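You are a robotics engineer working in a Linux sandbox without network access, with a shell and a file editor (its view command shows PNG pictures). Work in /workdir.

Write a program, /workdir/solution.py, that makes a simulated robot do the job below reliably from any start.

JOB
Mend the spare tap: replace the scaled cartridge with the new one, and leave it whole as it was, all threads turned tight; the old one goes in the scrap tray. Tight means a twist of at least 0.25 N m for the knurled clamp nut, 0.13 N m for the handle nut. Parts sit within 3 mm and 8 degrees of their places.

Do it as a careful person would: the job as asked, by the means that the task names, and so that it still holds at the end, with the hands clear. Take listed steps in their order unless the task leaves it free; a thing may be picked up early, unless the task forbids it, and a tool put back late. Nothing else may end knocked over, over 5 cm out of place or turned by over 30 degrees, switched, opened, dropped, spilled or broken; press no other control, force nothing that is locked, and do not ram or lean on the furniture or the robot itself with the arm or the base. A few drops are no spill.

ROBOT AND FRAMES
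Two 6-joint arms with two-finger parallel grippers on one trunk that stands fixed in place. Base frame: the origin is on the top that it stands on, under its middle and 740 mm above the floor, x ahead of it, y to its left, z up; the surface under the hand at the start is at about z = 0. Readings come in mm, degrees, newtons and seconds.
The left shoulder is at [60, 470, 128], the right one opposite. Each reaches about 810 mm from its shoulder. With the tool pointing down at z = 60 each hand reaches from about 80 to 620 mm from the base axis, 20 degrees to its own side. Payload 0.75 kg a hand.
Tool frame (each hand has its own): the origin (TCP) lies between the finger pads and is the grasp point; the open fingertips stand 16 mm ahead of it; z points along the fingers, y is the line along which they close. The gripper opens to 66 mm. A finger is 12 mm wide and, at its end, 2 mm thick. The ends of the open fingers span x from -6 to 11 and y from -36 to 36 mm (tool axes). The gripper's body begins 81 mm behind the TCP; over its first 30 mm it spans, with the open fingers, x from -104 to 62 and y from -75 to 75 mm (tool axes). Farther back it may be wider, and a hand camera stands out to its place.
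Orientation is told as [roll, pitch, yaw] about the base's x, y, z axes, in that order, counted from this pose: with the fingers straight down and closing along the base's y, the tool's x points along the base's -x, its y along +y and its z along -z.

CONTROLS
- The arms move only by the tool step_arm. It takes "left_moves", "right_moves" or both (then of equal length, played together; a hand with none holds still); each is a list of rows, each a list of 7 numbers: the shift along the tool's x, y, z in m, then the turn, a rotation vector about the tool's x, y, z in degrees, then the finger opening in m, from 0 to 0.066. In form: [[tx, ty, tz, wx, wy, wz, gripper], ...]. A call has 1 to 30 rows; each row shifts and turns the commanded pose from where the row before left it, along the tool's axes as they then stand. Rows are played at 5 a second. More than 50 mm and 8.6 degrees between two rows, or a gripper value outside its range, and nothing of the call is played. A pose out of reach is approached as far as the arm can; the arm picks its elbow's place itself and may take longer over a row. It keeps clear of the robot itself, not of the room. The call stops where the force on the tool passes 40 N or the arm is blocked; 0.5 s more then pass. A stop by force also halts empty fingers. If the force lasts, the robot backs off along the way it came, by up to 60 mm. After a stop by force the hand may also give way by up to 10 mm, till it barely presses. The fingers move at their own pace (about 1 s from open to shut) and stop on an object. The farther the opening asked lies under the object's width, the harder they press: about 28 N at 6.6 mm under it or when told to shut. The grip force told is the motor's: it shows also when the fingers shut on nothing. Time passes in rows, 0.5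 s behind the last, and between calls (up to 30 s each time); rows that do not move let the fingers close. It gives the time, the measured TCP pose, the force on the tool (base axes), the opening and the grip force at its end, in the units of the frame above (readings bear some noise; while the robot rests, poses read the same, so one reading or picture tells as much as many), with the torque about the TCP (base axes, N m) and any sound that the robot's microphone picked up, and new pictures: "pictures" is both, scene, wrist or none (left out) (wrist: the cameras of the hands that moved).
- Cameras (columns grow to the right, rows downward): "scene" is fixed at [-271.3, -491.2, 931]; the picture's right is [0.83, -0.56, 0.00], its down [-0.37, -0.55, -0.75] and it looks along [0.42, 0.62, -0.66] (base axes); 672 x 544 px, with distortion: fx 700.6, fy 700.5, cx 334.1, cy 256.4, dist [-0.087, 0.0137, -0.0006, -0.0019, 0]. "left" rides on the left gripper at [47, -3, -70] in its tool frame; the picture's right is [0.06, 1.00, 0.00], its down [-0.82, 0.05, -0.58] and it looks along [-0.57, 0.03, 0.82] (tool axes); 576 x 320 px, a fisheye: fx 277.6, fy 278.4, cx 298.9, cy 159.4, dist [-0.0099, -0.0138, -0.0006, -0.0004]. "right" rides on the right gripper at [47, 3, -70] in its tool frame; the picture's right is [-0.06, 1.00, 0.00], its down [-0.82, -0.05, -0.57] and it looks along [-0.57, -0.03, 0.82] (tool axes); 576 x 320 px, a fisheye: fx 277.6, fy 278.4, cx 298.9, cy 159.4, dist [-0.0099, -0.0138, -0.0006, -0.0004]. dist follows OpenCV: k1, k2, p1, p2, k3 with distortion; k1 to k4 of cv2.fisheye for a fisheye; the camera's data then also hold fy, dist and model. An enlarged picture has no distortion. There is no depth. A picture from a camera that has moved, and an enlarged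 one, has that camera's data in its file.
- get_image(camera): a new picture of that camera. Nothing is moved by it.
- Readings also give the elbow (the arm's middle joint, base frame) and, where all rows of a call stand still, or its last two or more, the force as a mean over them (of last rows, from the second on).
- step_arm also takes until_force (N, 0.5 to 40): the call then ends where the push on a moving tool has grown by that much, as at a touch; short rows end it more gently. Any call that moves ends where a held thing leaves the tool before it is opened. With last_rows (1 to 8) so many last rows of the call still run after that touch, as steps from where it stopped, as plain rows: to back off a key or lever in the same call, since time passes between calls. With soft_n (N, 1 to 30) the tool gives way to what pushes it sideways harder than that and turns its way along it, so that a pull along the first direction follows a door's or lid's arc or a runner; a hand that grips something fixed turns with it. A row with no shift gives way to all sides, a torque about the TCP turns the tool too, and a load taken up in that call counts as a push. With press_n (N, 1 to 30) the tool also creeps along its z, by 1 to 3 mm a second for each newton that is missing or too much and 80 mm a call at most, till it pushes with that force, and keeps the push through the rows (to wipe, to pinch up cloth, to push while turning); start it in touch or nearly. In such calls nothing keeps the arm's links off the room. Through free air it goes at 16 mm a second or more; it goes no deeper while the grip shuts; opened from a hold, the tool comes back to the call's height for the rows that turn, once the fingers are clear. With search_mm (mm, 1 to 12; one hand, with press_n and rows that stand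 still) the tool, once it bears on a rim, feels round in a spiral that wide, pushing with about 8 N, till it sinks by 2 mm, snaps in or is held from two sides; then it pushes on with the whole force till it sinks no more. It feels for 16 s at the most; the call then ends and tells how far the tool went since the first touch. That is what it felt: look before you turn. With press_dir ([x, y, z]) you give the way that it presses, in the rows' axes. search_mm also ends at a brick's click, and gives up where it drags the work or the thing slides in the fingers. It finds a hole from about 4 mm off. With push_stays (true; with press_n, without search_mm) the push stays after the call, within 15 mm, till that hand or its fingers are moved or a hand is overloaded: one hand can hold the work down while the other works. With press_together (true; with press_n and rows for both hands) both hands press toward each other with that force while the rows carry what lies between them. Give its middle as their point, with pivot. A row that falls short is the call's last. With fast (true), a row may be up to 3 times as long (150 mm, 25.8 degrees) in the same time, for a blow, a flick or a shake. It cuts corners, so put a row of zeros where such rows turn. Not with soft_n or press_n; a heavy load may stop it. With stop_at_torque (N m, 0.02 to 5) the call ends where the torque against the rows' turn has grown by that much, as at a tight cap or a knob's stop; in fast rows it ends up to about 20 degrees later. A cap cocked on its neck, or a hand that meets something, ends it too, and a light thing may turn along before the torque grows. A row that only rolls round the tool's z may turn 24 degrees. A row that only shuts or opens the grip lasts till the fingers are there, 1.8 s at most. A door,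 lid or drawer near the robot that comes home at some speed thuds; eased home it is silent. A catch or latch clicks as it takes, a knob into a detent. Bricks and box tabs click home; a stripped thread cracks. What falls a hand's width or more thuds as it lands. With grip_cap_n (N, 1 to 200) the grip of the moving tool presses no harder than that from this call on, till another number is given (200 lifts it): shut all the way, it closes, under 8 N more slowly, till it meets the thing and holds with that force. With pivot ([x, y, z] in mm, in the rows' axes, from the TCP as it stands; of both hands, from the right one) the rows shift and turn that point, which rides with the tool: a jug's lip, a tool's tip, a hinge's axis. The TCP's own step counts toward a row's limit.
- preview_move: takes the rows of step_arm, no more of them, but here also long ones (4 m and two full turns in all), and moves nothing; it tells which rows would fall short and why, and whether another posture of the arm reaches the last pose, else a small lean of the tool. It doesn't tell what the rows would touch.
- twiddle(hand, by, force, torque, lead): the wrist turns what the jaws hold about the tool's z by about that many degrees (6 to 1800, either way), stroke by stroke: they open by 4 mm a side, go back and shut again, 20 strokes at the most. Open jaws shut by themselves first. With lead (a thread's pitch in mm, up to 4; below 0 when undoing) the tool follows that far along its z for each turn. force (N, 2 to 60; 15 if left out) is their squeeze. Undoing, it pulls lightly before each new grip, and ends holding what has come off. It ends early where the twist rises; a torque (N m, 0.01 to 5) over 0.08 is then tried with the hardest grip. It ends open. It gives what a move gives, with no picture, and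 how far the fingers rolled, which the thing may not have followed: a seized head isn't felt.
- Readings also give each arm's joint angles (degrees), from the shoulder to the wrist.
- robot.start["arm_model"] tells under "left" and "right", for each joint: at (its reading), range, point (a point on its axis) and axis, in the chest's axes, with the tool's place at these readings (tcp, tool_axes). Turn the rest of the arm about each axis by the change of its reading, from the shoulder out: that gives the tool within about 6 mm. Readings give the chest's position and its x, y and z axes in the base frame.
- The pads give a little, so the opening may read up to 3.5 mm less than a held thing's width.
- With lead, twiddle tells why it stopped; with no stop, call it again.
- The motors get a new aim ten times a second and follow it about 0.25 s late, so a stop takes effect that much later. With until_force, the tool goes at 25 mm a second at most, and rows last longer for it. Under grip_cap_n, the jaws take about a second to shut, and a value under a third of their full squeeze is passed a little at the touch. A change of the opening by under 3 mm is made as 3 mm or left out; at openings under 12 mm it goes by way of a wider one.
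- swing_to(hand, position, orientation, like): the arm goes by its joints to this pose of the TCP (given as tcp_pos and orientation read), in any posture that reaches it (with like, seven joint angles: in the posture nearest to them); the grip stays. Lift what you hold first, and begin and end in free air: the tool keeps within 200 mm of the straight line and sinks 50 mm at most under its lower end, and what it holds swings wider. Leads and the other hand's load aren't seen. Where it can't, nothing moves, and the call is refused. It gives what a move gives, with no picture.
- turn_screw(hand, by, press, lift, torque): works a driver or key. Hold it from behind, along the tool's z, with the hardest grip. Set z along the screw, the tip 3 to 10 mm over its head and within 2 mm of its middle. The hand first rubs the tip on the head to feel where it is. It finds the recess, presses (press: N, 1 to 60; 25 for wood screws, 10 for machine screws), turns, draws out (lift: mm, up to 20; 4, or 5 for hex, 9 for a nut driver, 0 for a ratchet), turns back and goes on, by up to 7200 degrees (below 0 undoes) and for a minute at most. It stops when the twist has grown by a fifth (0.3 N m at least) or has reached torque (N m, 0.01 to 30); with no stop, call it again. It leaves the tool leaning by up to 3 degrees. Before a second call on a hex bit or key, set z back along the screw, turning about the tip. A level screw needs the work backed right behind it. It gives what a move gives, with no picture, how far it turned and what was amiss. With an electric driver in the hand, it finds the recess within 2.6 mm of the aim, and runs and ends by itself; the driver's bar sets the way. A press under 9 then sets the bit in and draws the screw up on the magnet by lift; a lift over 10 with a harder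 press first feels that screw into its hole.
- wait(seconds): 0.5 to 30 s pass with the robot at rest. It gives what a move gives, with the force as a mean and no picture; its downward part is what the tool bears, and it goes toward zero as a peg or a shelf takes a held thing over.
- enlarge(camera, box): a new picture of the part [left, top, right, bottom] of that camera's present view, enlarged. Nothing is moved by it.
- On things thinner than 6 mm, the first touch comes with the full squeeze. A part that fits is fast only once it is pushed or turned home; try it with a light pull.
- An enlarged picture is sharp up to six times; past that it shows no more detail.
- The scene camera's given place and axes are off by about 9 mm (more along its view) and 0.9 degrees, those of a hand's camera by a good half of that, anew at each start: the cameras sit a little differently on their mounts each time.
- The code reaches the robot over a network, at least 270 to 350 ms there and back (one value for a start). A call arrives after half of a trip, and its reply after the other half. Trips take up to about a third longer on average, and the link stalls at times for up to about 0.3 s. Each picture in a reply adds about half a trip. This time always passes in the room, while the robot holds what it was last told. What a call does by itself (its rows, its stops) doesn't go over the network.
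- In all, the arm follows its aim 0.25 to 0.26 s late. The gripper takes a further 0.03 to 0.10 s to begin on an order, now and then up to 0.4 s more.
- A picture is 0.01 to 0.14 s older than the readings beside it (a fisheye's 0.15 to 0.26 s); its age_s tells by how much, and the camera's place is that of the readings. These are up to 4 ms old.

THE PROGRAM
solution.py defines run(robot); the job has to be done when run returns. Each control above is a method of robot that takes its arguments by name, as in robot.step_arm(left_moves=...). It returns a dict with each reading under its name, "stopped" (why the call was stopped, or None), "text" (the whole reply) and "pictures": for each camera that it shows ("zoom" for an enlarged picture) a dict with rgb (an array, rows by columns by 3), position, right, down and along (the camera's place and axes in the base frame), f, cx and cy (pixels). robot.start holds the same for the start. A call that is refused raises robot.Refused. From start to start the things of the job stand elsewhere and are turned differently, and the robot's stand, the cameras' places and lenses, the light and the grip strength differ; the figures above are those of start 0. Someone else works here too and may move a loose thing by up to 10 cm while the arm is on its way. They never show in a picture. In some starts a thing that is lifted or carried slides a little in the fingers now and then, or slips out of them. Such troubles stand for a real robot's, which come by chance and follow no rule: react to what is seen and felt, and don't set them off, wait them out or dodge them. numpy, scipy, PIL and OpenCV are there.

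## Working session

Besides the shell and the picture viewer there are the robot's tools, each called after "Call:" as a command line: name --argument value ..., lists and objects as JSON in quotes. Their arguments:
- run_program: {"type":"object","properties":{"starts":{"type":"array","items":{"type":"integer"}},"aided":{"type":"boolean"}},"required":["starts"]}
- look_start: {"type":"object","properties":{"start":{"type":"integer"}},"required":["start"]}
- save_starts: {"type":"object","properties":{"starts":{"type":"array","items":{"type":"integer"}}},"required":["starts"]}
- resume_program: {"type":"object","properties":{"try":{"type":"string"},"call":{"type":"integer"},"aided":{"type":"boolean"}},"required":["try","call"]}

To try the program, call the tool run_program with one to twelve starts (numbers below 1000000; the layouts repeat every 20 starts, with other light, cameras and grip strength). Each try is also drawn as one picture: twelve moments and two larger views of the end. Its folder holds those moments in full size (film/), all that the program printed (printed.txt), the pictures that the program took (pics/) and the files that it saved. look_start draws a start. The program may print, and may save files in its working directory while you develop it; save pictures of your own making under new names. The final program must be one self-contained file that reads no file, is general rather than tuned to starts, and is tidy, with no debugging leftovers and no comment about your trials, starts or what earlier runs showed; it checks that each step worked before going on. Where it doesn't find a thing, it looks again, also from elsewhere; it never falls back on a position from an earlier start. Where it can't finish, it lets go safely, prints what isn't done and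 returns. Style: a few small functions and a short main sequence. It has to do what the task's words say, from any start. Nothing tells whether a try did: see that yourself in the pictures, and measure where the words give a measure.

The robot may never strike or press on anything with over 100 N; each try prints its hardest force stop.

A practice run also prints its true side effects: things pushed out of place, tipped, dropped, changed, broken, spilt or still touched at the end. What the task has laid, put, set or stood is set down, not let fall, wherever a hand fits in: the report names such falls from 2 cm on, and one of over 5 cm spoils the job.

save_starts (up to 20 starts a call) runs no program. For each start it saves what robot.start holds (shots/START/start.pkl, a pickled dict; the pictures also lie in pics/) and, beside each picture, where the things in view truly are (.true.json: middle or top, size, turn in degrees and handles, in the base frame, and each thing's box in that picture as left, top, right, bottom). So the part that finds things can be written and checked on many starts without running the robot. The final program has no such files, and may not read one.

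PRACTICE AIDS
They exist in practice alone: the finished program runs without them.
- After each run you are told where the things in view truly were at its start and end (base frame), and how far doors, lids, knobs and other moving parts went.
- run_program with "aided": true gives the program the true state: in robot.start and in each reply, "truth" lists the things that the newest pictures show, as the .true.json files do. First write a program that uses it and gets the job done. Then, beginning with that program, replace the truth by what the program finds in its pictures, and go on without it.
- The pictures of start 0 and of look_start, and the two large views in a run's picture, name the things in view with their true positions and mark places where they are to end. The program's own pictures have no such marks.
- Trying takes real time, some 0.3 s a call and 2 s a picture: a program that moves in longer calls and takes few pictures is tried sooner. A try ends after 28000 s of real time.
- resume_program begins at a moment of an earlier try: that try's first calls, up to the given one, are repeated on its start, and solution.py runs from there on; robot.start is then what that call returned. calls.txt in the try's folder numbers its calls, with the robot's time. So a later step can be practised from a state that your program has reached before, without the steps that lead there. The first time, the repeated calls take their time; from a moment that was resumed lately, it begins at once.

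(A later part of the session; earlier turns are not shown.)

```bash
cd /workdir && cat dev/c6_tap.py dev/c6a_room.py dev/c7_hand.py
```

```text
# ---------------------------------------------------------------- finding the tap

FINGER = ([(12.42, 11.46, -5), (8.29, 1.94, 16)], [(8.29, -0.11, 16), (-1.65, -0.11, 16), (-12.56, 2.96, -15)])


def overlooking(place, height, yaw):
    """The tool pose from which the hand camera has a free view of a place on the table."""
    return hanging(*place - direction(yaw) * (0.33 * height - 22), height, yaw)


def look_down(arm, place):
    arm.travel(arm.within_reach(overlooking(place, 270, arm.outward(frame(*place)))), 270)
    return arm.look()


def fit_mount(arm):
    """Corrects the camera's mount by the outline of the open fingers; tells whether that worked."""
    view = arm.zoom([175, 55, 435, 315])
    view.pose = arm.mount
    finger = np.concatenate([polyline(chain) for chain in FINGER]) + [0, arm.width / 2, 0]
    fingers, share = fit_outline([view], lambda _: np.concatenate([finger, finger * [1, -1, 1]]), np.eye(4), np.eye(4),
                                 [10, 10, 10, 0, 0, 0], [4, 4, 4, 0.3, 0.3, 0.6])
    if share > 0.6:
        arm.mount = inv(fingers) @ arm.mount
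    return share > 0.6


def find_slab(arm):
    for place in ((280, 220), (280, 400), (280, 40), (430, 220), (130, 150)):
        middle = Slab(place).middle(look_down(arm, np.array(place, float)))
        if middle is not None:
            return Slab(middle).middle(look_down(arm, middle))


def circle_round(arm, middle):
    """Views of a place from many sides, heights and leans."""
    for yaw, height, pitch in ((0, 290, 0), (50, 245, -12), (100, 285, 8), (75, 240, 0), (20, 240, 10),
                               (-20, 250, -15), (-60, 290, -5), (-100, 245, 0), (-130, 270, -12)):
        back = 40 + np.tan(np.radians(pitch)) * (height - 60)
        arm.move(arm.within_reach(hanging(*middle - direction(yaw) * back, height, yaw, pitch)), rest=2)
        yield arm.look()


class Tap:
    """The tap's pose: the origin on the table under its axis, y along the spout. Its slab keeps it up to date.

    survey holds views of the table round it as it was at first, tray the place of the scrap tray,
    strays the spots where something unknown was felt, and grey the warmth that colourless things have in the pictures.
    """

    def __init__(self, arm):
        self.arm, self.drift, self.survey, self.tray, self.strays = arm, np.eye(4), [], None, []
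        middle = find_slab(arm)
        if middle is None:
            raise Trouble("the tap was not found")
        if not fit_mount(arm):
            raise Trouble("the fingers were not seen")
        self.slab, views = Slab(middle), list(circle_round(arm, middle))
        self.slab.calibrate(arm, views)
        speckles = self.slab.points(list(self.slab.patches))
        self.grey = np.median([sample(warmth(view), view.project(speckles[None])) for view in views])
        guess = frame(*speckles[:, :2].mean(axis=0))
        self.on_slab, _ = TAP_ON_SLAB.fit(views, guess, guess @ frame(z=140), [70, 70, 0, 0, 0, 180], [5, 5, 1, 0.1, 0.1, 5])
        views = [self.close_up(yaw) for yaw in (-90, 0, 90)]
        self.on_slab, share = WHOLE_TAP.fit(views, self.on_slab, self.on_slab @ frame(z=140), [2, 2, 0, 0, 0, 0],
                                            [3, 3, 1, 0.02, 0.02, 0.05])
        if share < 0.35:
            raise Trouble("the tap was not recognised")
        arm.elbow_limit = max(arm.elbow_limit, self.pose[1, 3] + 335)

    @property
    def pose(self):
        return self.drift @ self.on_slab

    def bears(self, part):
        """Tells whether a part is known to be upright on the tap's axis."""
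        return part.held is None and part.pose is not None and norm((part.pose - self.pose)[:2, 3]) < 12 and part.pose[2, 2] > 0.95

    def off_slab(self, points):
        """How far points lie outside the slab's rim in the plan; below 0 inside."""
        return (abs(apply(inv(self.pose), points)[..., :2] - [0, 20]) - [70, 100]).max(axis=-1)

    def close_up(self, yaw):
        self.arm.move(self.pose @ hanging(0, 0, 225, yaw), rest=2)
        self.sight()
        view = self.arm.zoom_on(apply(self.pose, np.concatenate([circle(28, 110), circle(30, 183)])))
        view.pose = inv(self.drift) @ view.pose
        return view

    def sight(self):
        """Takes the tap's pose anew from where the hand is."""
        view = self.arm.look()
        camera = self.slab.locate(view.lens, inv(self.drift) @ view.pose)
        if camera is None:
            raise Trouble("the tap's slab is not where it was")
        self.drift = view.pose @ inv(camera)
        return self.pose


# ---------------------------------------------------------------- room for the hand

# A block is two corners of a box and a radius that is added round it in the plan.
FIXTURES = (((-900, -900, -90), (900, 900, 0), 0), ((-70, -80, 0), (70, 120, SLAB_TOP), 0),      # table, slab
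            ((0, 0, 0), (0, 0, 117), 25), ((0, 0, 0), (0, 150, 105), 11),                        # body, spout
            ((-900, 420, 0), (900, 900, 900), 0))                                                # side wall
MAST = (((0, 0, 0), (0, 0, 150), 55), ((0, 0, 0), (0, 0, 900), 35))
TRAY, STRAY = ((0, 0, 0), (0, 0, 22), 70), ((0, 0, 0), (0, 0, 20), 15)
SPARE_SPOTS = [(-150, -20), (-210, 0), (-130, 40), (-130, -80), (-200, -70), (-270, 20), (-60, -150), (0, -150), (60, -160), (40, 210)]
SLACK = 14.0
SHORT = frame(z=-50)


def near_mast(pose):
    return norm(pose[:2, 3]) < 170


@functools.lru_cache
def hand_points(width):
    """Points on the fingers, shut on this width and open round it, and on the gripper's body, camera and wrist."""
    fingers = [(3 + x * (5 + 0.3 * back), side * (width / 2 + out), TIPS - back) for back in (0, 7, 15, 25, 40, 65)
               for x in (-1, 0, 1) for side in (-1, 1) for out in (0, SLACK / 2 + 2 + 0.45 * back)]
    grids = (np.mgrid[-104:62:9j, -75:75:8j, -130:-81:2j], np.mgrid[30:62:2j, -20:20:3j, -80:-60:2j],
             np.mgrid[-40:40:3j, -40:40:3j, -260:-170:3j])
    return np.concatenate([fingers] + [grid.reshape(3, -1).T for grid in grids])


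def obstacles(tap, but):
    """Poses and blocks of all that is known to stand near, but for one part; the table comes first."""
    things = [(tap.pose, FIXTURES), (np.eye(4), MAST), (tap.tray, [TRAY]), *((pose, [STRAY]) for pose in tap.strays),
              *((part.pose, part.blocks) for part in PARTS if part is not but)]
    return [(pose, block) for pose, blocks in things if pose is not None for block in blocks]


def gaps(points, blocks):
    """How far each point is from the nearest block."""
    def gap(local, low, high, radius):
        out = local - local.clip(low, high)
        return np.hypot(np.maximum(norm(out[:, :2], axis=1) - radius, 0), out[:, 2])
    return np.min([gap(apply(inv(pose), points), *block) for pose, block in blocks], axis=0)


def room(tap, part, pose, grasp):
    """The hand's room at a grasp of a part with this pose, from 0 to 2.5; under 1 is tight."""
    tool = pose @ grasp
    if not part.allows(tool):
        return 0.0
    juts = [(pose, block) for block in part.juts if gaps(apply(tool, [(3, 0, TIPS - 3)]), [(pose, block)]) > 3]
    points, blocks = hand_points(part.span(grasp)), obstacles(tap, part) + juts
    x, _, z = apply(inv(tap.pose) @ tool, points).T
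    toward_leaflet = (x - 0.58 * z).max() - 100
    return min(2.5, 2.5 - toward_leaflet / 55, (gaps(apply(tool, points), blocks) / (2.3 - 0.08 * points[:, 2])).min())


def usable(arm, tap, part, ways, least=1.0):
    """Those of these pairs (a pose of the part, a grasp) that the hand can take, the roomiest and most upright first."""
    scored = [(room(tap, part, pose, grasp), pose, grasp) for pose, grasp in ways]
    for space, pose, grasp in sorted(scored, key=lambda way: round(lean(way[1] @ way[2]) / 60 - way[0], 1)):
        if space >= least and all(arm.reaches(tool) for tool in (pose @ grasp, pose @ grasp @ SHORT, raised(pose, 40) @ grasp)):
            yield pose, grasp


def places_for(arm, tap, part, grasp, rest):
    """Poses in which a part can be rested from this grasp: upright on its own spot, else on spare ones."""
    others = obstacles(tap, part)[1:]
    spots = [part.spot, part.spot[:2]] * (rest is part.stances[0]) + SPARE_SPOTS
    for x, y, *yaw in [spot for spot in spots if part.allows(rest @ grasp) and not near_mast(tap.pose @ frame(*spot[:2]))]:
        poses = [tap.pose @ frame(x, y, rz=turn) @ rest for turn in yaw or ALL_ROUND]
        for pose, _ in usable(arm, tap, part, [(pose, grasp) for pose in poses if gaps(apply(pose, part.points[::8]), others).min() > 12]):
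            yield pose


def resting_place(arm, tap, part, grasp):
    """The pose in which to set down a part that is held so, or None: upright if possible, else so that it can be taken better."""
    for rest in part.stances:
        for place in places_for(arm, tap, part, grasp, rest):
            ways = (way for way in part.ways(place) if part.best_stance(*way) > rest[2, 2] + 0.3)
            if rest[2, 2] > 0.5 or any(usable(arm, tap, part, ways, 1.1)):
                return place


def way_up(arm, tap, part, wanted):
    """A pose and grasp for taking a resting part, and whether it is the wanted grasp or one to set it down better; or None."""
    for least in (1.0, 0.3):
        for turns in () if wanted is None else ([0], (15, -15) if part.key else ALL_ROUND):
            for pose, grasp in usable(arm, tap, part, part.turned(part.pose, wanted, turns), least):
                return pose, grasp, True
        ways = sorted(usable(arm, tap, part, part.ways(part.pose), least), key=lambda way: -round(part.best_stance(*way), 1))
        places = [(resting_place(arm, tap, part, part.carried(*way)), way) for way in ways[:10]]
        for _, way in sorted([pair for pair in places if pair[0] is not None], key=lambda pair: -round(pair[0][2, 2], 1)):
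            return *way, False


def way_out(arm, tap, part):
    """For drawing a part into the open: the tool pose with the fingertips on its top, and the shift that frees it best."""
    points = apply(part.pose, part.points)
    body = points[norm(part.points[:, :2], axis=1) < part.radius + 0.1]
    top = frame(*(body.min(axis=0) + body.max(axis=0))[:2] / 2, body[:, 2].max())
    higher = [(pose, block) for pose, block in obstacles(tap, part) if pose[2, 3] + block[1][2] > points[:, 2].min() + 8]
    shifts = [frame(*45 * direction(angle)) for angle in ALL_ROUND]
    shifts.sort(key=lambda shift: -sum(gaps(points + share * shift[:3, 3], higher).min() for share in (0.2, 0.5, 1)))
    ways = [(part.pose, inv(part.pose) @ top @ hanging(0, 0, 2, yaw, pitch) @ inv(TIP)) for yaw in ALL_ROUND for pitch in (0, 25, 45)]
    for shift, (pose, grasp) in itertools.product(shifts[:3], usable(arm, tap, part, ways)):
        if any(usable(arm, tap, part, [(shift @ pose, grasp)])):
            return pose @ grasp, shift
    raise Trouble(f"the {part.name} lies where the hand cannot take it")


# ---------------------------------------------------------------- handling a part

CARRY = 225.0
STROKE = 320.0


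def picture_of(arm, part, pose):
    return arm.zoom_on(apply(pose, part.points), margin=22)


def holds(arm, part):
    return arm.opening == 0 and abs(arm.width + 1 - part.width) < 2.5


def check_hold(arm, part):
    if not holds(arm, part):
        raise Trouble(f"the {part.name} is not in the fingers")


def close_on(arm, part, pose, grasp):
    """Takes a part that has this pose, with the tool at grasp in the part's frame."""
    arm.settle(pose @ grasp, PINCH)
    part.held, part.width = inv(grasp), part.span(grasp)
    arm.grip(0)
    check_hold(arm, part)


def inspect(arm, part):
    """Measures how the part lies in the fingers; tells whether it has slid."""
    check_hold(arm, part)
    guess = arm.pose @ part.held
    views = [picture_of(arm, part, guess)]
    for spans in ([6, 0, 12, 0, 9, 10], [10, 0, 18, 0, 35, 45]):
        pose, share = part.fit(views, guess, arm.pose @ PINCH, spans, [3, 0.3, 3, 0.5, 5, 5])
        if share > 0.45:
            break
    if share < 0.35:
        raise Trouble(f"the {part.name} was not recognised in the fingers")
    part.held = inv(arm.pose) @ pose
    return norm(difference(pose, guess) / [0.6, 0.6, 1.5, 2, 2, 4]) > 1


def loosen(arm):
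    """Pulls lightly at what the fingers hold; tells whether it came along."""
    arm.anchor()
    start = arm.planned
    for height in np.arange(1.3, 16, 1.3):
        arm.glide(raised(start, height))
        if arm.force[2] < -14:
            break
        if arm.pose[2, 3] > start[2, 3] + 3:
            return True
    arm.glide(start)
    return False


def sink(arm, point, z, push=10.0):
    """Lowers a point of the tool in short steps till something bears the push or snaps; gives its height above z."""
    while True:
        gap = (arm.pose @ point)[2, 3] - z
        lag = arm.pose[2, 3] - arm.planned[2, 3]
        if arm.force[2] > push or lag > 22 or gap < -4 or "snap" in arm.reply["text"]:
            return gap
        arm.glide(raised(arm.planned, -2.0 if gap > 3 else -1.2))


def release(arm, part):
    if part.held is not None:
        part.pose, part.held = arm.pose @ part.held, None
    arm.grip(part.width + SLACK)


def let_go(arm, part):
    """Takes the load off a part that stands, and opens the fingers."""
    arm.glide(raised(arm.planned, np.clip((arm.force[2] - 5) / 6, 0, 5)))
    release(arm, part)


def withdraw(arm, distance):
    arm.move(arm.within_reach(arm.pose @ frame(z=-distance)), 10)
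    arm.grip(OPEN)


def set_down(arm, tap, part, pose):
    """Rests the held part on the table or in the tray."""
    arm.travel(raised(pose, 30) @ inv(part.held), CARRY)
    inspect(arm, part)
    arm.settle(raised(pose, 8) @ inv(part.held), part.held, within=1.5)
    if sink(arm, part.held, pose[2, 3]) > 2:
        inspect(arm, part)
    if (arm.pose @ part.held)[2, 3] > pose[2, 3] + 4:
        tap.strays.append(pose)
        raise Trouble(f"the {part.name} could not be set down")
    let_go(arm, part)
    withdraw(arm, 50)


def park(arm, tap, part):
    """Sets the held part down on a free spot, upright if the grasp allows it."""
    pose = resting_place(arm, tap, part, inv(part.held))
    if pose is None:
        raise Trouble(f"there is no free spot for the {part.name}")
    set_down(arm, tap, part, pose)
    if not any(np.isclose(pose[2, 2], rest[2, 2], atol=0.02) for rest in part.rests):
        part.pose = search(arm, tap, part)


# ---------------------------------------------------------------- work on the tap

def seen_on_tap(arm, tap, part):
    """The pose of a part on the tap's axis, seated or not, or None if it isn't there."""
    arm.travel(tap.pose @ hanging(0, 0, 215, 90), CARRY)
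    play = (part.mouth - part.seat) / 2
    guess = tap.sight() @ frame(z=part.seat + play)
    pose, share = part.fit([picture_of(arm, part, guess)], guess, guess, [1, 1, play + 3, 0, 0, 30], [1, 1, 4, 1, 1, 3])
    return pose if share > (0.6 if part in (DOME, CLAMP_NUT) else 0.45) else None


def above_seat(tap, part):
    return (inv(tap.pose) @ part.pose)[2, 3] - part.seat


def take_off(arm, tap, part, grasp):
    """Takes a part off the tap, unscrewing it if it is a nut."""
    height = part.seat + above_seat(tap, part)
    arm.travel(tap.pose @ hanging(0, 0, min(height + part.tips + 60, CARRY), heading(grasp)), CARRY)
    if part.thread:
        unscrew(arm, tap, part)
    else:
        pose = tap.sight() @ frame(z=height, rz=heading(inv(tap.pose) @ part.pose))
        if lean(grasp) > 5:
            arm.move(arm.within_reach(raised(pose, 45) @ grasp))
        close_on(arm, part, pose, grasp)
        if not loosen(arm):
            raise Trouble(f"the {part.name} does not come off")
    arm.move(raised(arm.pose, min(30, CARRY - arm.pose[2, 3])), 6)
    arm.move(arm.within_reach(raised(arm.pose, CARRY - arm.pose[2, 3])), 6)
    check_hold(arm, part)


def begin_stroke(arm, tap, nut, height, turn):
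    """Takes a nut that is so high above its seat, with the wrist free to turn it by a stroke, anticlockwise if turn is 1."""
    yaw = arm.outward(tap.pose) - turn * STROKE / 2
    arm.roll(-turn * STROKE / 2 - arm.joints[5] - arm.offsets[5])
    close_on(arm, nut, tap.sight() @ frame(z=nut.seat + height, rz=yaw - heading(tap.pose @ nut.grasp)), nut.grasp)


def unscrew(arm, tap, nut):
    pitch, length, _ = nut.thread
    rise, start = pitch * STROKE / 360, above_seat(tap, nut)
    for height in start + rise * np.arange(9):
        begin_stroke(arm, tap, nut, min(height, max(start, length)), 1)
        arm.roll(STROKE, rise)
        if height + rise > length and loosen(arm):
            return
        release(arm, nut)
    raise Trouble(f"the {nut.name} does not come off")


def align(arm, tap, part, z, within):
    """Holds the part over the tap's axis with its foot at z, anew if it has slid in the fingers meanwhile."""
    for _ in range(3):
        arm.settle(tap.sight() @ frame(z=z) @ inv(part.held), part.held, within, pace=6)
        if not inspect(arm, part):
            return


def put_on(arm, tap, part):
    """Lowers the held part into its place on the tap; a nut comes to rest on its thread."""
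    over = 126 if part is NEW else 180
    arm.travel(tap.pose @ frame(z=over + 8) @ inv(part.held), CARRY)
    inspect(arm, part)
    if part.mouth + 10 < over:
        align(arm, tap, part, over, 0.8)
    align(arm, tap, part, part.mouth + 2, 0.4)
    rest = tap.pose[2, 3] + part.seat + part.loose
    for radius in (1, 1.5, 2, 2.5, 3, 3):
        sink(arm, part.held, rest)
        inspect(arm, part)
        if (arm.pose @ part.held)[2, 3] < rest + 2.5:
            return let_go(arm, part)
        arm.stir(radius)
    raise Trouble(f"the {part.name} does not go on")


def press_home(arm, tap, part):
    """Presses on a part's top with the fingertips till it snaps in."""
    top = part.seat + part.height
    withdraw(arm, top + 25 - arm.pose[2, 3])
    arm.grip(34)
    arm.settle(tap.sight() @ hanging(0, 0, top + 5, 90) @ inv(TIP), TIP, 0.8)
    sink(arm, TIP, tap.pose[2, 3] + top, 30)


def screw_on(arm, tap, nut, free_strokes):
    """Runs a nut down its thread, after the free strokes in ever shorter steps as the twist grows, till it is well past tight."""
    pitch, length, tight = nut.thread
    turned = twist = firm = 0
    for end in STROKE * np.arange(1, 7):
        begin_stroke(arm, tap, nut, max(0, length - pitch * turned / 360), -1)
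        arm.glide(raised(arm.planned, -1.0))
        while turned < end and firm < 8 and twist < 1.5 * tight + 0.08:
            step = min(end - turned, STROKE if end <= free_strokes * STROKE else np.interp(twist, [0.08, 0.2], [15, 2]))
            arm.roll(-step, -pitch * step / 360)
            turned, twist = turned + step, arm.moment[2]
            firm += twist > tight + 0.06
        release(arm, nut)
        if firm == 8 or twist >= 1.5 * tight + 0.08:
            return
    raise Trouble(f"the {nut.name} does not come tight")
```

```bash
cd /workdir && cat dev/c8_table.py dev/c9_job.py
```

```text
# ---------------------------------------------------------------- finding things on the table

TRAY_FLOOR, TRAY_RIM = 4.0, 22.0
HOOKED = frame(y=-17, z=181, rx=-53)    # the handle, caught with its lever over the cartridge's stud
BODY = np.r_[circle(26, SLAB_TOP), circle(24, 117)][:, 0]
SPOUT = np.mgrid[-11:11:2j, 0:150:2j, 75:105:2j].reshape(3, -1).T
LOOKOUTS = ((-50, -20, 330, -90, 12), (-50, -20, 330, -90, 32), (-80, 40, 280, -90, 0), (-20, -100, 280, -130, 10),
            (-110, -60, 300, -50, 15), (-90, 0, 280, 0, -10), (-70, 100, 280, 90, 0), (-20, 290, 280, 0, 0),
            (70, 150, 280, -90, 0), (50, 0, 280, -90, 0))


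def look_round(arm, tap):
    for lookout in LOOKOUTS:
        arm.travel(arm.within_reach(tap.pose @ hanging(*lookout)), CARRY)
        yield arm.look()


def red(view):
    colours = cv2.cvtColor(cv2.GaussianBlur(view.rgb, (0, 0), 0.7), cv2.COLOR_RGB2HSV_FULL).astype(float)
    return np.uint8((abs(wrap(colours[..., 0] * 360 / 256 - 2)) < 12) & (colours[..., 1] > 90) & (colours[..., 2] > 25))


def blue(view):
    return np.uint8((tones(view)[..., 2:] > tones(view)[..., :2] + [0.12, 0.08]).all(axis=2))


def changed(tap, view, before):
    """Where the wood, the tray or the slab looks unlike an earlier view from nearly the same pose; soft shadows don't count."""
    pixels = np.indices(view.rgb.shape[1::-1]).T
    ground = view.on_level(pixels.reshape(-1, 2), 15).reshape(*pixels.shape[:2], 3)
    then, near = sample(tones(before), before.project(ground)), np.ones((3, 3))
    now, was = (image @ np.float32([[0.8, 0.8, 0.8], [6, 0, -6], [10, -10, 0]]).T for image in (tones(view), then))
    unlike = np.maximum(now - cv2.dilate(was, near), cv2.erode(was, near) - now).max(axis=2) > 1
    reddish = cv2.erode(np.uint8((then[..., 0] > then[..., 2] + 0.3) & (then[..., 0] > 3.9)), near) > 0
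    return np.uint8(unlike & (tap.off_slab(ground) < np.where(reddish, 280, 10)))


def without(view, mask, things):
    """A mask, cleared of the silhouettes of things, each given by its points."""
    hidden = np.zeros_like(mask)
    for points in things:
        if apply(inv(view.pose), points)[:, 2].min() > 0:
            cv2.fillConvexPoly(hidden, cv2.convexHull(view.project(points).astype(np.int32)), 1)
    return mask * (cv2.dilate(hidden, np.ones((7, 7))) == 0)


def patches(view, mask, z):
    """The hulls, on the level z, of the patches of a mask."""
    mask = cv2.morphologyEx(mask, cv2.MORPH_CLOSE, np.ones((5, 5)))
    lines = [line[:, 0] for line in cv2.findContours(mask, cv2.RETR_EXTERNAL, cv2.CHAIN_APPROX_NONE)[0] if len(line) > 8]
    return [cv2.convexHull(view.on_level(line, z)[:, :2].astype(np.float32))[:, 0] for line in lines]


def small_things(view, mask):
    """The places of a mask's patches that are near and about as large as a part."""
    places = [frame(*(hull.min(axis=0) + hull.max(axis=0)) / 2) for hull in patches(view, mask, 18) if 200 < cv2.contourArea(hull) < 9000]
    sights = [apply(inv(view.pose), place[:3, 3]) for place in places]
    return [place for place, sight in zip(places, sights) if norm(sight) < 600 and norm(sight[:2]) < sight[2]]


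def tray_place(view):
    """The place in the scrap tray that lies farthest from its rim, or None."""
    for rim in patches(view, red(view), TRAY_RIM):
        if 5000 < cv2.contourArea(rim) < 17000:
            places = rim.mean(axis=0) + np.mgrid[-40:41:2, -40:41:2].reshape(2, -1).T
            depth = np.array([cv2.pointPolygonTest(rim, tuple(place), True) for place in places])
            if depth.max() > 34:
                return frame(*places[depth > depth.max() - 2].mean(axis=0), TRAY_FLOOR)


def find_tray(arm, tap):
    for view in look_round(arm, tap):
        tap.tray = tray_place(view)
        if tap.tray is not None:
            return
    raise Trouble("the scrap tray was not found")


def survey(arm, tap):
    """Looks at the table all round the tap, and notes the parts, the tray and the new cartridge."""
    for part in (*COVERS, OLD):
        part.pose = tap.pose @ frame(z=part.seat)
    for view in look_round(arm, tap):
        tap.survey.append(view)
        if tap.tray is None:
            tap.tray = tray_place(view)
        if NEW.pose is None:
            fits = [NEW.fit([picture_of(arm, NEW, place)], place, place, [20, 20, 0, 0, 0, 180], [5, 5, 1, 0.1, 0.1, 5])
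                    for place in small_things(view, blue(view))]
            NEW.pose = max([(None, 0.45), *fits], key=lambda fit: fit[1])[0]


def views_of(arm, tap, place):
    """Wide and enlarged views of a place from two sides, on which the tap does not hide it."""
    yaws = bearing(tap.pose[:2, 3] - place[:2, 3]) + np.array([60, -60, 0, 120, -120, 180, 90, -90, 30, -30, 150, -150])
    tools = [raised(overlooking(place[:2, 3] - back * direction(yaw), height, yaw), place[2, 3])
             for height, back in ((CARRY, 0), (300, 0), (CARRY, 90)) for yaw in yaws]
    for tool in [tool for tool in tools if room(tap, DOME, tool, np.eye(4)) >= 1 and arm.reaches(tool)][:2]:
        arm.travel(tool, tool[2, 3])
        yield arm.look(), arm.zoom_on(apply(place, circle(70, 15)), margin=0)


def known_things(tap, but):
    """Points round the tap and round each part whose place is known, but for one."""
    return [apply(part.pose, part.points) for part in PARTS if part is not but and part.pose is not None] + [apply(tap.pose, BODY), apply(tap.pose, SPOUT)]


def chrome(tap, view, known):
    """1 where a picture is smooth and grey, like chrome that mirrors the ceiling, else -1; 0 on known and on large grey things."""
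    speckled = cv2.cornerMinEigenVal(tones(view).mean(axis=2), 11) > 0.0004
    grey = np.uint8((warmth(view) < tap.grey + 0.12) & ~speckled)
    large = cv2.morphologyEx(cv2.morphologyEx(grey, cv2.MORPH_CLOSE, np.ones((15, 15))), cv2.MORPH_OPEN, np.ones((131, 131)))
    return (2 * np.float32(grey) - 1) * without(view, 1 - large, known)


def shine(tap, views, masks, turns, places):
    """For many turns and places of the handle on the ground: how much of what would mirror the ceiling lies on the masks.

    Sets the height of each place.
    """
    points, normals = (vectors @ turns.as_matrix().transpose(0, 2, 1) for vectors in HANDLE.skin())
    places[:, 2] = (SLAB_TOP * (tap.off_slab(points + places[:, None]) < -2) - points[..., 2]).max(axis=1)
    total = 0
    for view, mask in zip(views, masks):
        rays = (places - view.pose[:3, 3]) / norm(places - view.pose[:3, 3], axis=1, keepdims=True)
        facing = np.maximum(0, -(normals * rays[:, None]).sum(axis=2))
        total += (sample(mask, view.project(points + places[:, None])) * facing * (rays[:, 2:] + 2 * facing * normals[..., 2] > 0.1)).sum(axis=1)
    return total / len(views)


def handle_guesses(tap, place, views):
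    """The handle can lie or lean anyhow: a swarm of poses climbs onto the chrome in the views; gives the best few."""
    masks = [np.pad(chrome(tap, view, known_things(tap, HANDLE))[1:-1, 1:-1], 1) for view in views]
    chance = np.random.default_rng(0)
    turns = Rotation.from_euler("ZXY", chance.uniform(-1, 1, (6000, 3)) * [180, 45, 180], degrees=True)
    places = place[:3, 3] + chance.uniform(-25, 25, (6000, 3))
    for size in np.geomspace(6, 0.5, 8):
        blurred = [cv2.GaussianBlur(mask, (0, 0), 2 * size + 2) for mask in masks]
        scores = shine(tap, views, blurred, turns, places)
        for _ in range(int(24 / size ** 0.7)):
            swing, roll, shift = chance.normal(0, size, (3, *places.shape)) * [[[0.025] * 3], [[0, 0.07, 0]], [[0.7] * 3]]
            tried, moved = Rotation.from_rotvec(swing) * turns * Rotation.from_rotvec(roll), places + shift
            found = shine(tap, views, blurred, tried, moved)
            better = found > scores
            turns[better], places[better], scores[better] = tried[better], moved[better], found[better]
        best = np.argsort(-scores)[:max(6, len(scores) // 3)]
        turns, places = turns[best], places[best]
    poses = [frame(*place, *turn.as_rotvec(degrees=True)) @ inv(HANDLE.middle) for place, turn in zip(places, turns)]
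    return [rested(tap, HANDLE, pose @ over) for pose, score in zip(poses, scores[best]) if score > 12 for over in (np.eye(4), HANDLE.over)]


def rested(tap, part, pose):
    """The nearest pose in which a part lies flat on the table or the slab; over the slab's rim, the pose itself."""
    off = tap.off_slab(apply(pose, part.points))
    if off.min() < -2 and off.max() > 0:
        return pose
    rest = max(part.rests, key=lambda rest: rest[2, :3] @ pose[2, :3])
    return frame(*(pose @ part.middle)[:2, 3], SLAB_TOP * (off.max() <= 0), rz=heading(pose)) @ rest


def resting_guesses(tap, part, place, views):
    """For each of a part's rests, on the table or the slab, the poses near a place that fit the views best."""
    off = tap.off_slab(place[:3, 3])
    for level, rest in itertools.product([0] * bool(off > -15) + [SLAB_TOP] * bool(off < 15), part.rests):
        turns = lean(rest) > 45
        for yaw in range(0, 360 if turns else 1, 45):
            yield fit_outline(views, part.round, raised(place, level) @ frame(rz=yaw) @ rest, raised(place, level + 12),
                              [24, 24, 0, 0, 0, 22 * turns], [3, 3, 0.1, 0.1, 0.1, 5 * turns + 0.01], count=2)[0]


def recognise(tap, part, place, wide, close):
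    """The pose near a place that fits these views of a part best, and its share on edges."""
    def refined(pose, outline, spans, spread):
        return fit_outline(close, outline, pose, frame(*(pose @ part.middle)[:3, 3]), spans, spread, count=1)
    if part is HANDLE:
        guesses = [tap.pose @ frame(rz=yaw) @ HOOKED for yaw in range(-90, 91, 5)] if place[2, 3] else handle_guesses(tap, place, close)
        fits = [refined(pose, part.whole, [3, 3, 3, 0, 0, 0], [3, 3, 2, 3, 3, 5]) for pose in guesses]
    else:
        fits = [refined(pose, part.round, [2, 2, 0, 0, 0, 0], [3, 3, 1.5, 2, 2, 5]) for pose in resting_guesses(tap, part, place, wide)]
    pose, share = max(fits, key=lambda fit: fit[1], default=(None, 0))
    return part.fit(close, pose, frame(*(pose @ part.middle)[:3, 3]), [0, 0, 0, 0, 0, 45], [1] * 6) if part in (OLD, NEW) else (pose, share)


def suspects(arm, tap, part, last):
    """Places where a lost part may be: near its last one, then where the table has changed since the survey."""
    tried = [tap.pose[:2, 3], last]
    if part is HANDLE and norm(last - tap.pose[:2, 3]) < 100:
        yield frame(*apply(tap.pose, (0, 15, 130)))
    if norm(last - tap.pose[:2, 3]) > 45:
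        yield frame(*last)
    known = known_things(tap, part) + [apply(tap.pose @ frame(z=other.seat), other.points) for other in (DOME, HANDLE, HANDLE_NUT)]
    for before in sorted(tap.survey, key=lambda view: norm(view.on_level([(288, 70)], 0)[0, :2] - last)):
        arm.travel(arm.pose_at(before.joints), CARRY)
        view = arm.look()
        mask = changed(tap, view, before) | blue(view) * (part is NEW)
        for place in sorted(small_things(view, without(view, mask, known)), key=lambda place: norm(place[:2, 3] - last)):
            if norm(tried - place[:2, 3], axis=1).min() > 12:
                tried.append(place[:2, 3])
                yield place


def search(arm, tap, part):
    """The pose of a part that has fallen or been moved: on the tap, or anywhere round it. Speckles make a fit less sure."""
    last, best = (tap.pose if part.pose is None else part.pose @ part.middle)[:2, 3], (None, 0.42)
    pose = seen_on_tap(arm, tap, part) if part.pose is not None and norm(last - tap.pose[:2, 3]) < 100 else None
    if pose is not None:
        return pose
    for place in suspects(arm, tap, part, last):
        views = list(views_of(arm, tap, place))
        pose, share = recognise(tap, part, place, *zip(*views)) if views else (None, 0)
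        if share > (0.6 if part is not HANDLE and tap.off_slab(place[:3, 3]) < 40 else 0.47):
            return pose
        best = max(best, (pose, share), key=lambda fit: fit[1])
    if best[0] is None:
        raise Trouble(f"the {part.name} was not found")
    return best[0]


# ---------------------------------------------------------------- taking a part from the table

def hover(arm, part, pose, grasp):
    """Holds the open hand short of a grasp and measures the part anew; gives the view."""
    arm.travel(pose @ grasp @ SHORT, CARRY)
    view, about = picture_of(arm, part, pose), frame(*(pose @ part.middle)[:3, 3])
    for span in (6, 20):
        (found, share), *others = (part.fit([view], guess, about, [span, span, 0, 0, 0, 45], [3, 3, 1, 1, 1, 5])
                                   for guess in [pose] + [pose @ part.over] * (part in (HANDLE, CLAMP_NUT)))
        found, share = max([(found, share), *(fit for fit in others if fit[1] > share + 0.08)], key=lambda fit: fit[1])
        if share > (0.45 if pose[2, 2] > 0.95 else 0.38):
            part.pose = found
            return view
    raise Trouble(f"the {part.name} is not where it was")


def lug_side(view, pose):
    """The quarter turn at which a cartridge's lug shows blue beside its body, or None."""
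    mask = np.float32(blue(view))
    body = view.project(apply(pose, np.r_[circle(16, 0), circle(16, 31.1)][:, 0]))
    cv2.fillConvexPoly(mask, cv2.convexHull(body.astype(np.int32)), 0)
    lug = np.mgrid[-2:3:2, 17:19, 23:32:2].reshape(3, 1, -1).T
    shares = {turn: sample(mask, view.project(apply(pose @ frame(rz=turn), lug))).mean() for turn in (0, 90, 180, 270)}
    return max(shares, key=shares.get) if max(shares.values()) > 0.3 else None


def find_lug(arm, tap, part):
    """Looks at a standing cartridge from several sides till its lug shows; tells whether it did."""
    for turn in (90, 0, -90, 180, 45, -45):
        for pose, grasp in usable(arm, tap, part, part.turned(part.pose, part.grasp, [turn])):
            quarter = lug_side(hover(arm, part, pose, grasp), part.pose)
            if quarter is not None:
                part.pose = part.pose @ frame(rz=quarter)
                return True
    return False


def drag(arm, tap, part):
    """Draws a part that the fingers cannot get round into the open, with their shut tips on its top."""
    tool, shift = way_out(arm, tap, part)
    arm.travel(tool @ SHORT, CARRY)
    arm.grip(0)
    arm.settle(raised(tool, 6), TIP, within=1.0)
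    sink(arm, TIP, (tool @ TIP)[2, 3] - 2)
    arm.glide(shift @ arm.planned, 5)
    withdraw(arm, 50)
    part.pose = shift @ part.pose
    part.pose = search(arm, tap, part)


def approach(arm, tap, part, wanted):
    """Brings the hand short of a grasp of a resting part; gives the grasp, and whether it is the wanted one."""
    if part is NEW and (near_mast(part.pose) or not find_lug(arm, tap, part)):
        wanted = None
    for _ in range(6):
        way = way_up(arm, tap, part, wanted)
        if way is None:
            drag(arm, tap, part)
            continue
        hover(arm, part, *way[:2])
        if abs(difference(part.pose, way[0])).max() < 6:
            return way[1:]
    raise Trouble(f"the {part.name} does not lie still")


def lift(arm, part, grasp):
    """Raises a part that has just been taken; one that is to swing down in the fingers is pinched lightly meanwhile."""
    carried = part.carried(part.pose, grasp)
    if carried is grasp:
        arm.move(raised(arm.pose, 30), 8)
    else:
        arm.grip(0, force=1.5)
        arm.move(arm.within_reach(raised(arm.pose, 110)), 5)
        arm.grip(0)
        part.held = inv(carried)
        inspect(arm, part)
    check_hold(arm, part)


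def pick_up(arm, tap, part, wanted):
    """Takes a part from the table by the wanted grasp; if it lies badly for that, it is first set down better."""
    if part.pose is None:
        part.pose = search(arm, tap, part)
    for _ in range(7):
        grasp, good = approach(arm, tap, part, wanted)
        arm.grip(part.span(grasp) + SLACK)
        arm.move(part.pose @ grasp @ SHORT)
        close_on(arm, part, part.pose, grasp)
        lift(arm, part, grasp)
        if good:
            return
        park(arm, tap, part)
    raise Trouble(f"the {part.name} could not be taken")


# ---------------------------------------------------------------- the job

def remove(arm, tap, part):
    """Takes a part off the tap, where it sits or hangs, and stands it on the table."""
    if part.pose[2, 3] > 80:
        (take_off if tap.bears(part) else pick_up)(arm, tap, part, part.grasp)
        park(arm, tap, part)


def scrap(arm, tap, part):
    """Takes the old cartridge out and stands it in the scrap tray, leaning the hand the more the farther that is."""
    def standing():
        return tap.tray @ frame(rz=arm.outward(tap.tray) - heading(inv(part.held)))
    if tap.tray is None:
        find_tray(arm, tap)
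    if norm((part.pose @ part.middle - tap.tray)[:2, 3]) < 35:
        return
    pitch = np.clip((norm(tap.tray[:2, 3] - arm.shoulder) - 520) / 3.5, 20, 45)
    (take_off if tap.bears(part) else pick_up)(arm, tap, part, part.leaning(-60, pitch))
    short = frame(*-(3.5 * pitch - 10) * direction(arm.outward(tap.tray)), 100)
    arm.travel(arm.within_reach(short @ standing() @ inv(part.held)), CARRY)
    tap.tray = tray_place(arm.look())
    if tap.tray is None:
        raise Trouble("the scrap tray is not where it was")
    set_down(arm, tap, part, standing())


def refit(arm, tap, part):
    """Puts a part on the tap, makes it fast and checks that it is home."""
    if tap.bears(part) and above_seat(tap, part) > part.loose + 3:
        remove(arm, tap, part)
    fresh = not tap.bears(part)
    if fresh:
        pick_up(arm, tap, part, part.grasp)
        put_on(arm, tap, part)
    if part.thread:
        screw_on(arm, tap, part, 3 if fresh else 0)
    if part is DOME:
        press_home(arm, tap, part)
    withdraw(arm, 215 - arm.pose[2, 3])
    pose = seen_on_tap(arm, tap, part)
    if pose is not None:
        part.pose = pose
    if pose is None or above_seat(tap, part) > 3:
        raise Trouble(f"the {part.name} is not home")


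def empty_hand(arm, tap, part):
    """Raises the hand after a mishap. A part that it holds and that comes along is parked; tells whether it was."""
    kept = holds(arm, part) and loosen(arm)
    if not kept:
        release(arm, part)
    arm.move(arm.within_reach(raised(arm.pose, max(0, CARRY - arm.pose[2, 3]))), 8)
    if kept:
        park(arm, tap, part)
    arm.grip(OPEN)
    return kept


def attempt(step, arm, tap, part):
    """Does a step; after a mishap it finds the part again and starts the step anew. Tells whether it got done."""
    for tries in range(6):
        try:
            if tries and not empty_hand(arm, tap, part):
                part.pose = search(arm, tap, part)
            step(arm, tap, part)
            return True
        except (Trouble, arm.robot.Refused) as trouble:
            print(f"Mishap: {trouble}.")
    return False


def find_tap(arm):
    """Finds the tap, calibrates the arm on it and surveys the table; gives the tap or None."""
    for _ in range(3):
        try:
            tap = Tap(arm)
            survey(arm, tap)
            return tap
        except (Trouble, arm.robot.Refused) as trouble:
            print(f"Mishap: {trouble}.")


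def run(robot):
    steps = [(remove, part) for part in COVERS] + [(scrap, OLD)] + [(refit, part) for part in (NEW, *COVERS[::-1])]
    arm = Arm(robot)
    tap = find_tap(arm)
    while tap and steps and attempt(steps[0][0], arm, tap, steps[0][1]):
        steps.pop(0)
    if tap and steps:
        with contextlib.suppress(Trouble, robot.Refused):
            empty_hand(arm, tap, steps[0][1])
    print("Not done: " + ", ".join(f"{step.__name__} the {part.name}" for step, part in steps) + "." if steps else "Done.")
```

```bash
cd /workdir && cat dev/tr.py dev/e13.py dev/dr.sh dev/ev.sh dev/mk.sh; cat dev/dbg.py; ls runs | tail -20
```

```text
def traces():
    for n in ('fit_mount','find_slab','survey','close_on','inspect','loosen','sink','set_down','take_off','find_tray','tray_place','way_up','lift','drag','find_lug','pick_up','put_on','seen_on_tap','lug_side','screw_on','press_home','recognise','search','empty_hand'): trace(globals(),n,n not in('close_on','sink','set_down','take_off','lug_side','way_up','pick_up'))
    trace(Tap,'sight'); trace(Arm,'stir')
    r=Arm.roll
    def roll(a,angle,*x,**k):
        ok=r(a,angle,*x,**k); print('    roll %.1f'%angle,'Mz %.2f'%a.moment[2],'F',a.force,'w',a.width,'g',a.reply['left_grip_force'],'j7 %.1f'%a.joints[5]); return ok
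    Arm.roll=roll
    rec=empty_hand
    def recover2(a,tap,part):
        G['tr']=G.get('tr',0)+1
        state(a,'TROUBLE',tap.pose); tell(a,'cartridge','nut','ring','dome','handle','tray','tap'); keep_state(a,tap,'trouble%d'%G['tr'])
        return rec(a,tap,part)
    globals()['empty_hand']=recover2
    att=attempt
    def attempt2(step,a,tap,part):
        if 'cal' not in G: G['cal']=1; KEEP['survey']=tap.survey; KEEP['T0']=tap.pose; print('offsets',a.offsets,'slab',tap.slab.height,len(tap.slab.patches),'NEW',NEW.pose is not None,'tray',tap.tray is not None); keep_state(a,tap,'cal')
        ok=att(step,a,tap,part); keep_state(a,tap,step.__name__+' '+part.name); return ok
    globals()['attempt']=attempt2
    ch=changed
    def changed2(tap,view,before):
        KEEP.setdefault('changed',[]).append([view,before]); return ch(tap,view,before)
    globals()['changed']=changed2
    rg=recognise
    def recognise2(tap,part,place,wide,close):
        KEEP.setdefault('recognise',[]).append([part.name,tap.pose,place,list(wide),list(close)]); return rg(tap,part,place,wide,close)
    globals()['recognise']=recognise2
NAMES={'handle nut':'handle nut','handle':'tap handle','dome cover':'dome cover','stop ring':'stop ring','clamp nut':'clamp nut','old cartridge':'scaled cartridge','new cartridge':'new cartridge'}
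def truth_of(a,part):
    for cam in ('scene','left'):
        for t in a.robot.get_image(camera=cam).get('truth',[]):
            if t['name'].endswith(NAMES[part.name]): return t
def rel_truth(a,tap,part,tag):
    t=truth_of(a,part)
    if t is None: print('TRUTH',tag,part.name,'not in view'); return None
    rel=np.array(t['centre'])-[*G['t0'][:2],0]; print('TRUTH',tag,part.name,rel,'tilt',t['tilt'],'yaw',t['yaw']); return rel,t
def believed(tap,part,tag):
    p=inv(tap.pose)@part.pose; print('MINE ',tag,part.name,(p@part.middle)[:3,3],'tilt %.0f'%np.degrees(np.arccos(p[2,2].clip(-1,1))),'yaw %.0f'%heading(p))
def force_drops(robot,chance,budget):
    """chance(part, start pose, shift) -> probability of a forced drop in this call"""
    rng=np.random.default_rng(int(abs(robot.start['left_tcp_pos'][0]*10+robot.start['left_tcp_pos'][2]*1000))+G.get('seed',0))
    send=Arm.send
    def send2(a,rows,rest,**o):
        part=next((p for p in PARTS if p.held is not None),None)
        if part is not None and a.opening==0 and len(rows)>=3 and budget.get(part,0)>0:
            shift=a.pose[:3,:3]@(np.array(rows)[:,:3].sum(0)*1000)
            if norm(shift)>25 and rng.random()<chance(part,a.pose,shift):
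                budget[part]-=1; k=int(rng.integers(1,len(rows)))
                send(a,rows[:k],1); print('DROP',part.name,'tool at',(inv(G['tap'].pose)@a.pose)[:3,3],'n',a.robot.n)
                a.robot.step_arm(left_moves=[[0,0,0,0,0,0,0.066]]*3); a.robot.wait(seconds=3)
                if a.pose[2,3]<120: a.robot.step_arm(left_moves=[[0,0,-0.03,0,0,0,0.066]]*2)
                a.note(a.robot.wait(seconds=1)); a.opening=OPEN; a.aim=a.joints+SAG; a.anchor()
                rel_truth(a,G['tap'],part,'fell')
                raise Trouble('forced drop')
        return send(a,rows,rest,**o)
    Arm.send=send2
    se=search
    def search2(a,tap,part):
        pose=se(a,tap,part); old,part.pose=part.pose,pose; believed(tap,part,'found'); rel_truth(a,tap,part,'found'); part.pose=old; return pose
    globals()['search']=search2
    ft=find_tap
    def find_tap2(a):
        G['t0']=np.array([t for t in robot.start['truth'] if t['name']=='handle nut'][0]['centre']); G['tap']=ft(a); return G['tap']
    globals()['find_tap']=find_tap2
def main(robot):
    traces(); force_drops(robot,lambda *a:0,{})
    a=Arm(robot); tap=find_tap(a)
    rng=np.random.default_rng(int(abs(robot.start['left_tcp_pos'][0]*10+robot.start['left_tcp_pos'][2]*1000)))
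    sd=set_down
    def set_down2(a,tap,part,pose):
        old,part.pose=part.pose,pose; believed(tap,part,'aim'); part.pose=old
        sd(a,tap,part,pose); rel_truth(a,tap,part,'set')
    globals()['set_down']=set_down2
    def fetch(a,tap,part):
        if tap.bears(part): take_off(a,tap,part,part.grasp)
        else: pick_up(a,tap,part,part.grasp)
    for part in COVERS:
      if part not in (HANDLE,CLAMP_NUT):
        if not attempt(remove,a,tap,part): break
        continue
      n0=robot.n
      for k in range(4):
        if not attempt(fetch,a,tap,part):
            print('RESULT',k,False); release(a,part); a.grip(OPEN); break
        print('RESULT',k,True,'n',robot.n)
        if k==3 or robot.n>n0+500: park(a,tap,part); break
        s=rng.uniform(0,1); x,y=np.array(part.spot[:2])*s+rng.normal(0,12,2)
        a.travel(a.within_reach(tap.pose@hanging(x,y,CARRY,90-40*s)),CARRY); print('DROP at',round(x),round(y),'n',robot.n)
        release(a,part); a.grip(OPEN); robot.wait(seconds=4); rel_truth(a,tap,part,'fell'); keep_state(a,tap,'drop%s%d'%(part.name[0],k))
        try: part.pose=search(a,tap,part)
        except Trouble as e: print('Mishap',e)
      if part is HANDLE and part.pose[2,3]>80: break
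    print('DONE')
def run(robot): dev_run(robot,main)
#!/bin/sh
cd /workdir; for d in runs/${1}*/; do echo "== $d"; grep -E "^DROP|^TRUTH|^MINE|^Mishap|^RESULT|^ *drag|recognise|Error|^  # " ${d}out.txt | grep -vE "heard: (pop|snap|thud)'\]|forced drop|TRUTH found|-> .None, 0|handle nut|dome cover|stop ring" | sed -E 's/ t [0-9]+$//; s/.*recognise .*, (0\.[0-9]+)\) n ([0-9]+)/~\1@\2/; s/  +/ /g; s/; the commanded pose is now the measured one//; s/\. /  /g' | cut -c1-${2:-110} | awk '/^~/{printf "%s ",$0; r=1; next} {if(r)print ""; r=0; print}' | uniq; done
#!/bin/sh
cd /workdir; for d in runs/${1}_*/; do echo "== $d $(wc -l < ${d}calls.txt) calls $(grep -cE '^(DONE|Done)' ${d}out.txt) done"; grep -E "^Mishap|^  # |^FAILED|^Not done|^[A-Za-z]*Error" ${d}out.txt | grep -vE "heard: (pop|snap)'\]" | sed 's/; the commanded pose is now the measured one//; s/hardest press[^,]*,[^,]*,//' | cut -c1-${2:-150} | head -${3:-8}; done
#!/bin/sh
cd /workdir; cat $(ls dev/c[0-9]*_*.py | LC_ALL=C sort) dev/dbg.py dev/tr.py dev/$1.py > solution.py
import pickle, sys, traceback, time, functools
np.set_printoptions(precision=2, suppress=True, linewidth=170)
KEEP={}; SHOTS=[]; G={}
class Spy:
    def __init__(s,robot): s.r=robot; s.start=robot.start; s.Refused=robot.Refused; s.n=0; s.log=[]; s.t=0
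    def __getattr__(s,name):
        f=getattr(s.r,name)
        def g(**k):
            r=f(**k); s.n+=1; s.t=r.get('t',s.t)
            s.log.append((name,k,{a:b for a,b in r.items() if a not in('pictures','text')}))
            if r.get('truth'): G.setdefault('truth',{}).update({t['name']:t for t in r['truth']})
            extra=[l for l in r['text'].split('\n') if l and not l.startswith(('t:','left_','right_','chest','pictures')) and 'joints allow' not in l and 'of its own' not in l and l!='taken' and 'so far' not in l]
            if extra: print('  #',s.n,name,extra)
            return r
        return g
def state(a,tag,ref=None):
    p=a.pose if ref is None else inv(ref)@a.pose
    print(tag,'n',a.robot.n,'p',p[:3,3],'tilt',numbers(frame(rz=-heading(p))@p@DOWN)[3:5],'yaw %.1f'%heading(p),'F',a.force,'M',a.moment,'w',a.width,'dz %.2f'%(a.pose[2,3]-a.planned[2,3]))
def tell(a,*names):
    for t in a.robot.get_image(camera='scene').get('truth',[]):
        if any(n in t['name'] for n in names): print('   truth',{k:v for k,v in t.items() if k not in('box','size')})
def short(v):
    if isinstance(v,np.ndarray) and v.shape==(4,4): return str(numbers(v))
    if isinstance(v,tuple): return '('+', '.join(short(x) for x in v)+')'
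    if isinstance(v,(float,np.floating)): return '%.2f'%v
    if isinstance(v,Shape): return getattr(v,'name','tap')
    if isinstance(v,(View,Arm,Tap,Slab,list,dict)) or callable(v) or type(v).__name__=='Job': return '.'
    return str(v)
def trace(owner,name,args=True):
    f=owner[name] if isinstance(owner,dict) else getattr(owner,name)
    def g(*a,**k):
        G['d']=G.get('d',0)+1
        try: r=f(*a,**k)
        except Exception as e: print(' '*G['d']+name,'RAISES',repr(e),'n',G['spy'].n); raise
        finally: G['d']-=1
        print(' '*G['d']+name,*( [short(x) for x in a if short(x)!='.'] if args else []),'->',short(r),'n',G['spy'].n,'t %.0f'%G['spy'].t); sys.stdout.flush()
        return r
    if isinstance(owner,dict): owner[name]=g
    else: setattr(owner,name,g)
_fit=Shape.fit
def fit(self,views,guess,about,spans,spread):
    pose,share=_fit(self,views,guess,about,spans,spread)
    v=views[0]; im=v.rgb.copy()
    for p in v.project(apply(pose,self.whole(apply(inv(pose),v.pose[:3,3])))[:,0]):
        if abs(p).max()<5000: cv2.circle(im,tuple(int(round(c)) for c in p),1,(0,255,0),-1)
    k=len(SHOTS); cv2.putText(im,'%d %s %.2f n%d'%(k,getattr(self,'name','tap'),share,G['spy'].n),(5,25),0,0.8,(255,255,0),2)
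    cv2.imwrite('fit%03d.jpg'%k,im[...,::-1])
    SHOTS.append((getattr(self,'name','tap'),[('View',{**x.lens,'rgb':cv2.imencode('.png',x.rgb)[1]},x.pose,x.joints) for x in views],guess,about,spans,spread,pose,share))
    print(' '*G.get('d',0)+' fit',k,getattr(self,'name','tap'),'off',numbers(inv(about)@pose@inv(guess)@about),'share %.2f'%share)
    return pose,share
Shape.fit=fit
def plain(v):
    if isinstance(v,View): return ('View',v.lens,v.pose,v.joints)
    if isinstance(v,list): return [plain(x) for x in v]
    return v
def dev_run(robot,main):
    sys.stdout=open('out.txt','w'); G['truth']={}; spy=G['spy']=Spy(robot)
    try: main(spy)
    except Exception: traceback.print_exc(file=sys.stdout)
    finally:
        print('cpu',time.process_time())
        pickle.dump((robot.start,spy.log,{k:plain(v) for k,v in KEEP.items()}),open('log.pkl','wb')); pickle.dump(SHOTS,open('fits.pkl','wb')); sys.stdout.close(); sys.stdout=sys.__stdout__
def parts(): return {k:v for k,v in globals().items() if isinstance(v,Part)}
def keep_state(a,tap,tag):
    pickle.dump(dict(arm={k:v for k,v in a.__dict__.items() if k not in('robot','reply')},slab=tap.slab.__dict__,tap=(tap.drift,tap.on_slab,plain(tap.survey),tap.tray,tap.strays,tap.grey),
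        parts={k:{x:y for x,y in v.__dict__.items() if x in('pose','held','width')} for k,v in parts().items()}),open(f'state_{tag}.pkl','wb'))
    print('STATE',tag,'call',G.get('base',0)+a.robot.n)
def restore(robot,run,tag,base=0):
    S=pickle.load(open(f'/workdir/runs/{run}/state_{tag}.pkl','rb')); G['base']=base
    a=Arm.__new__(Arm); a.__dict__.update(S['arm']); a.robot=robot; a.note(robot.wait(seconds=0.5))
    tap=Tap.__new__(Tap); tap.arm=a; tap.slab=Slab.__new__(Slab); tap.slab.__dict__.update(S['slab']); tap.drift,tap.on_slab,V,tap.tray,tap.strays,tap.grey=S['tap']; tap.survey=[View(*v[1:]) for v in V]
    for k,v in S['parts'].items(): globals()[k].__dict__.update(v)
    return a,tap
def side(a,name,p,r=48):
    L=pickle.load(open('/workdir/shots/0/start.pkl','rb'))['pictures']['scene']
    q=apply(inv(View(L).pose),np.array(p,float)+[-10,-5,0]); c=q[:2]/q[2]*L['f']+[L['cx'],L['cy']]
    KEEP.setdefault(name,[]).append(View(a.robot.enlarge(camera='scene',box=[int(c[0]-r),int(c[1]-r),int(c[0]+r),int(c[1]+r)])['pictures']['zoom']))
037_start41
037_start42
037_start43
037_start44
037_start45
038_start42
039_start42
040_start42
041_start40
041_start42
041_start43
041_start45
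041_start46
041_start47
042_start40
042_start42
042_start43
042_start45
042_start46
042_start47
```

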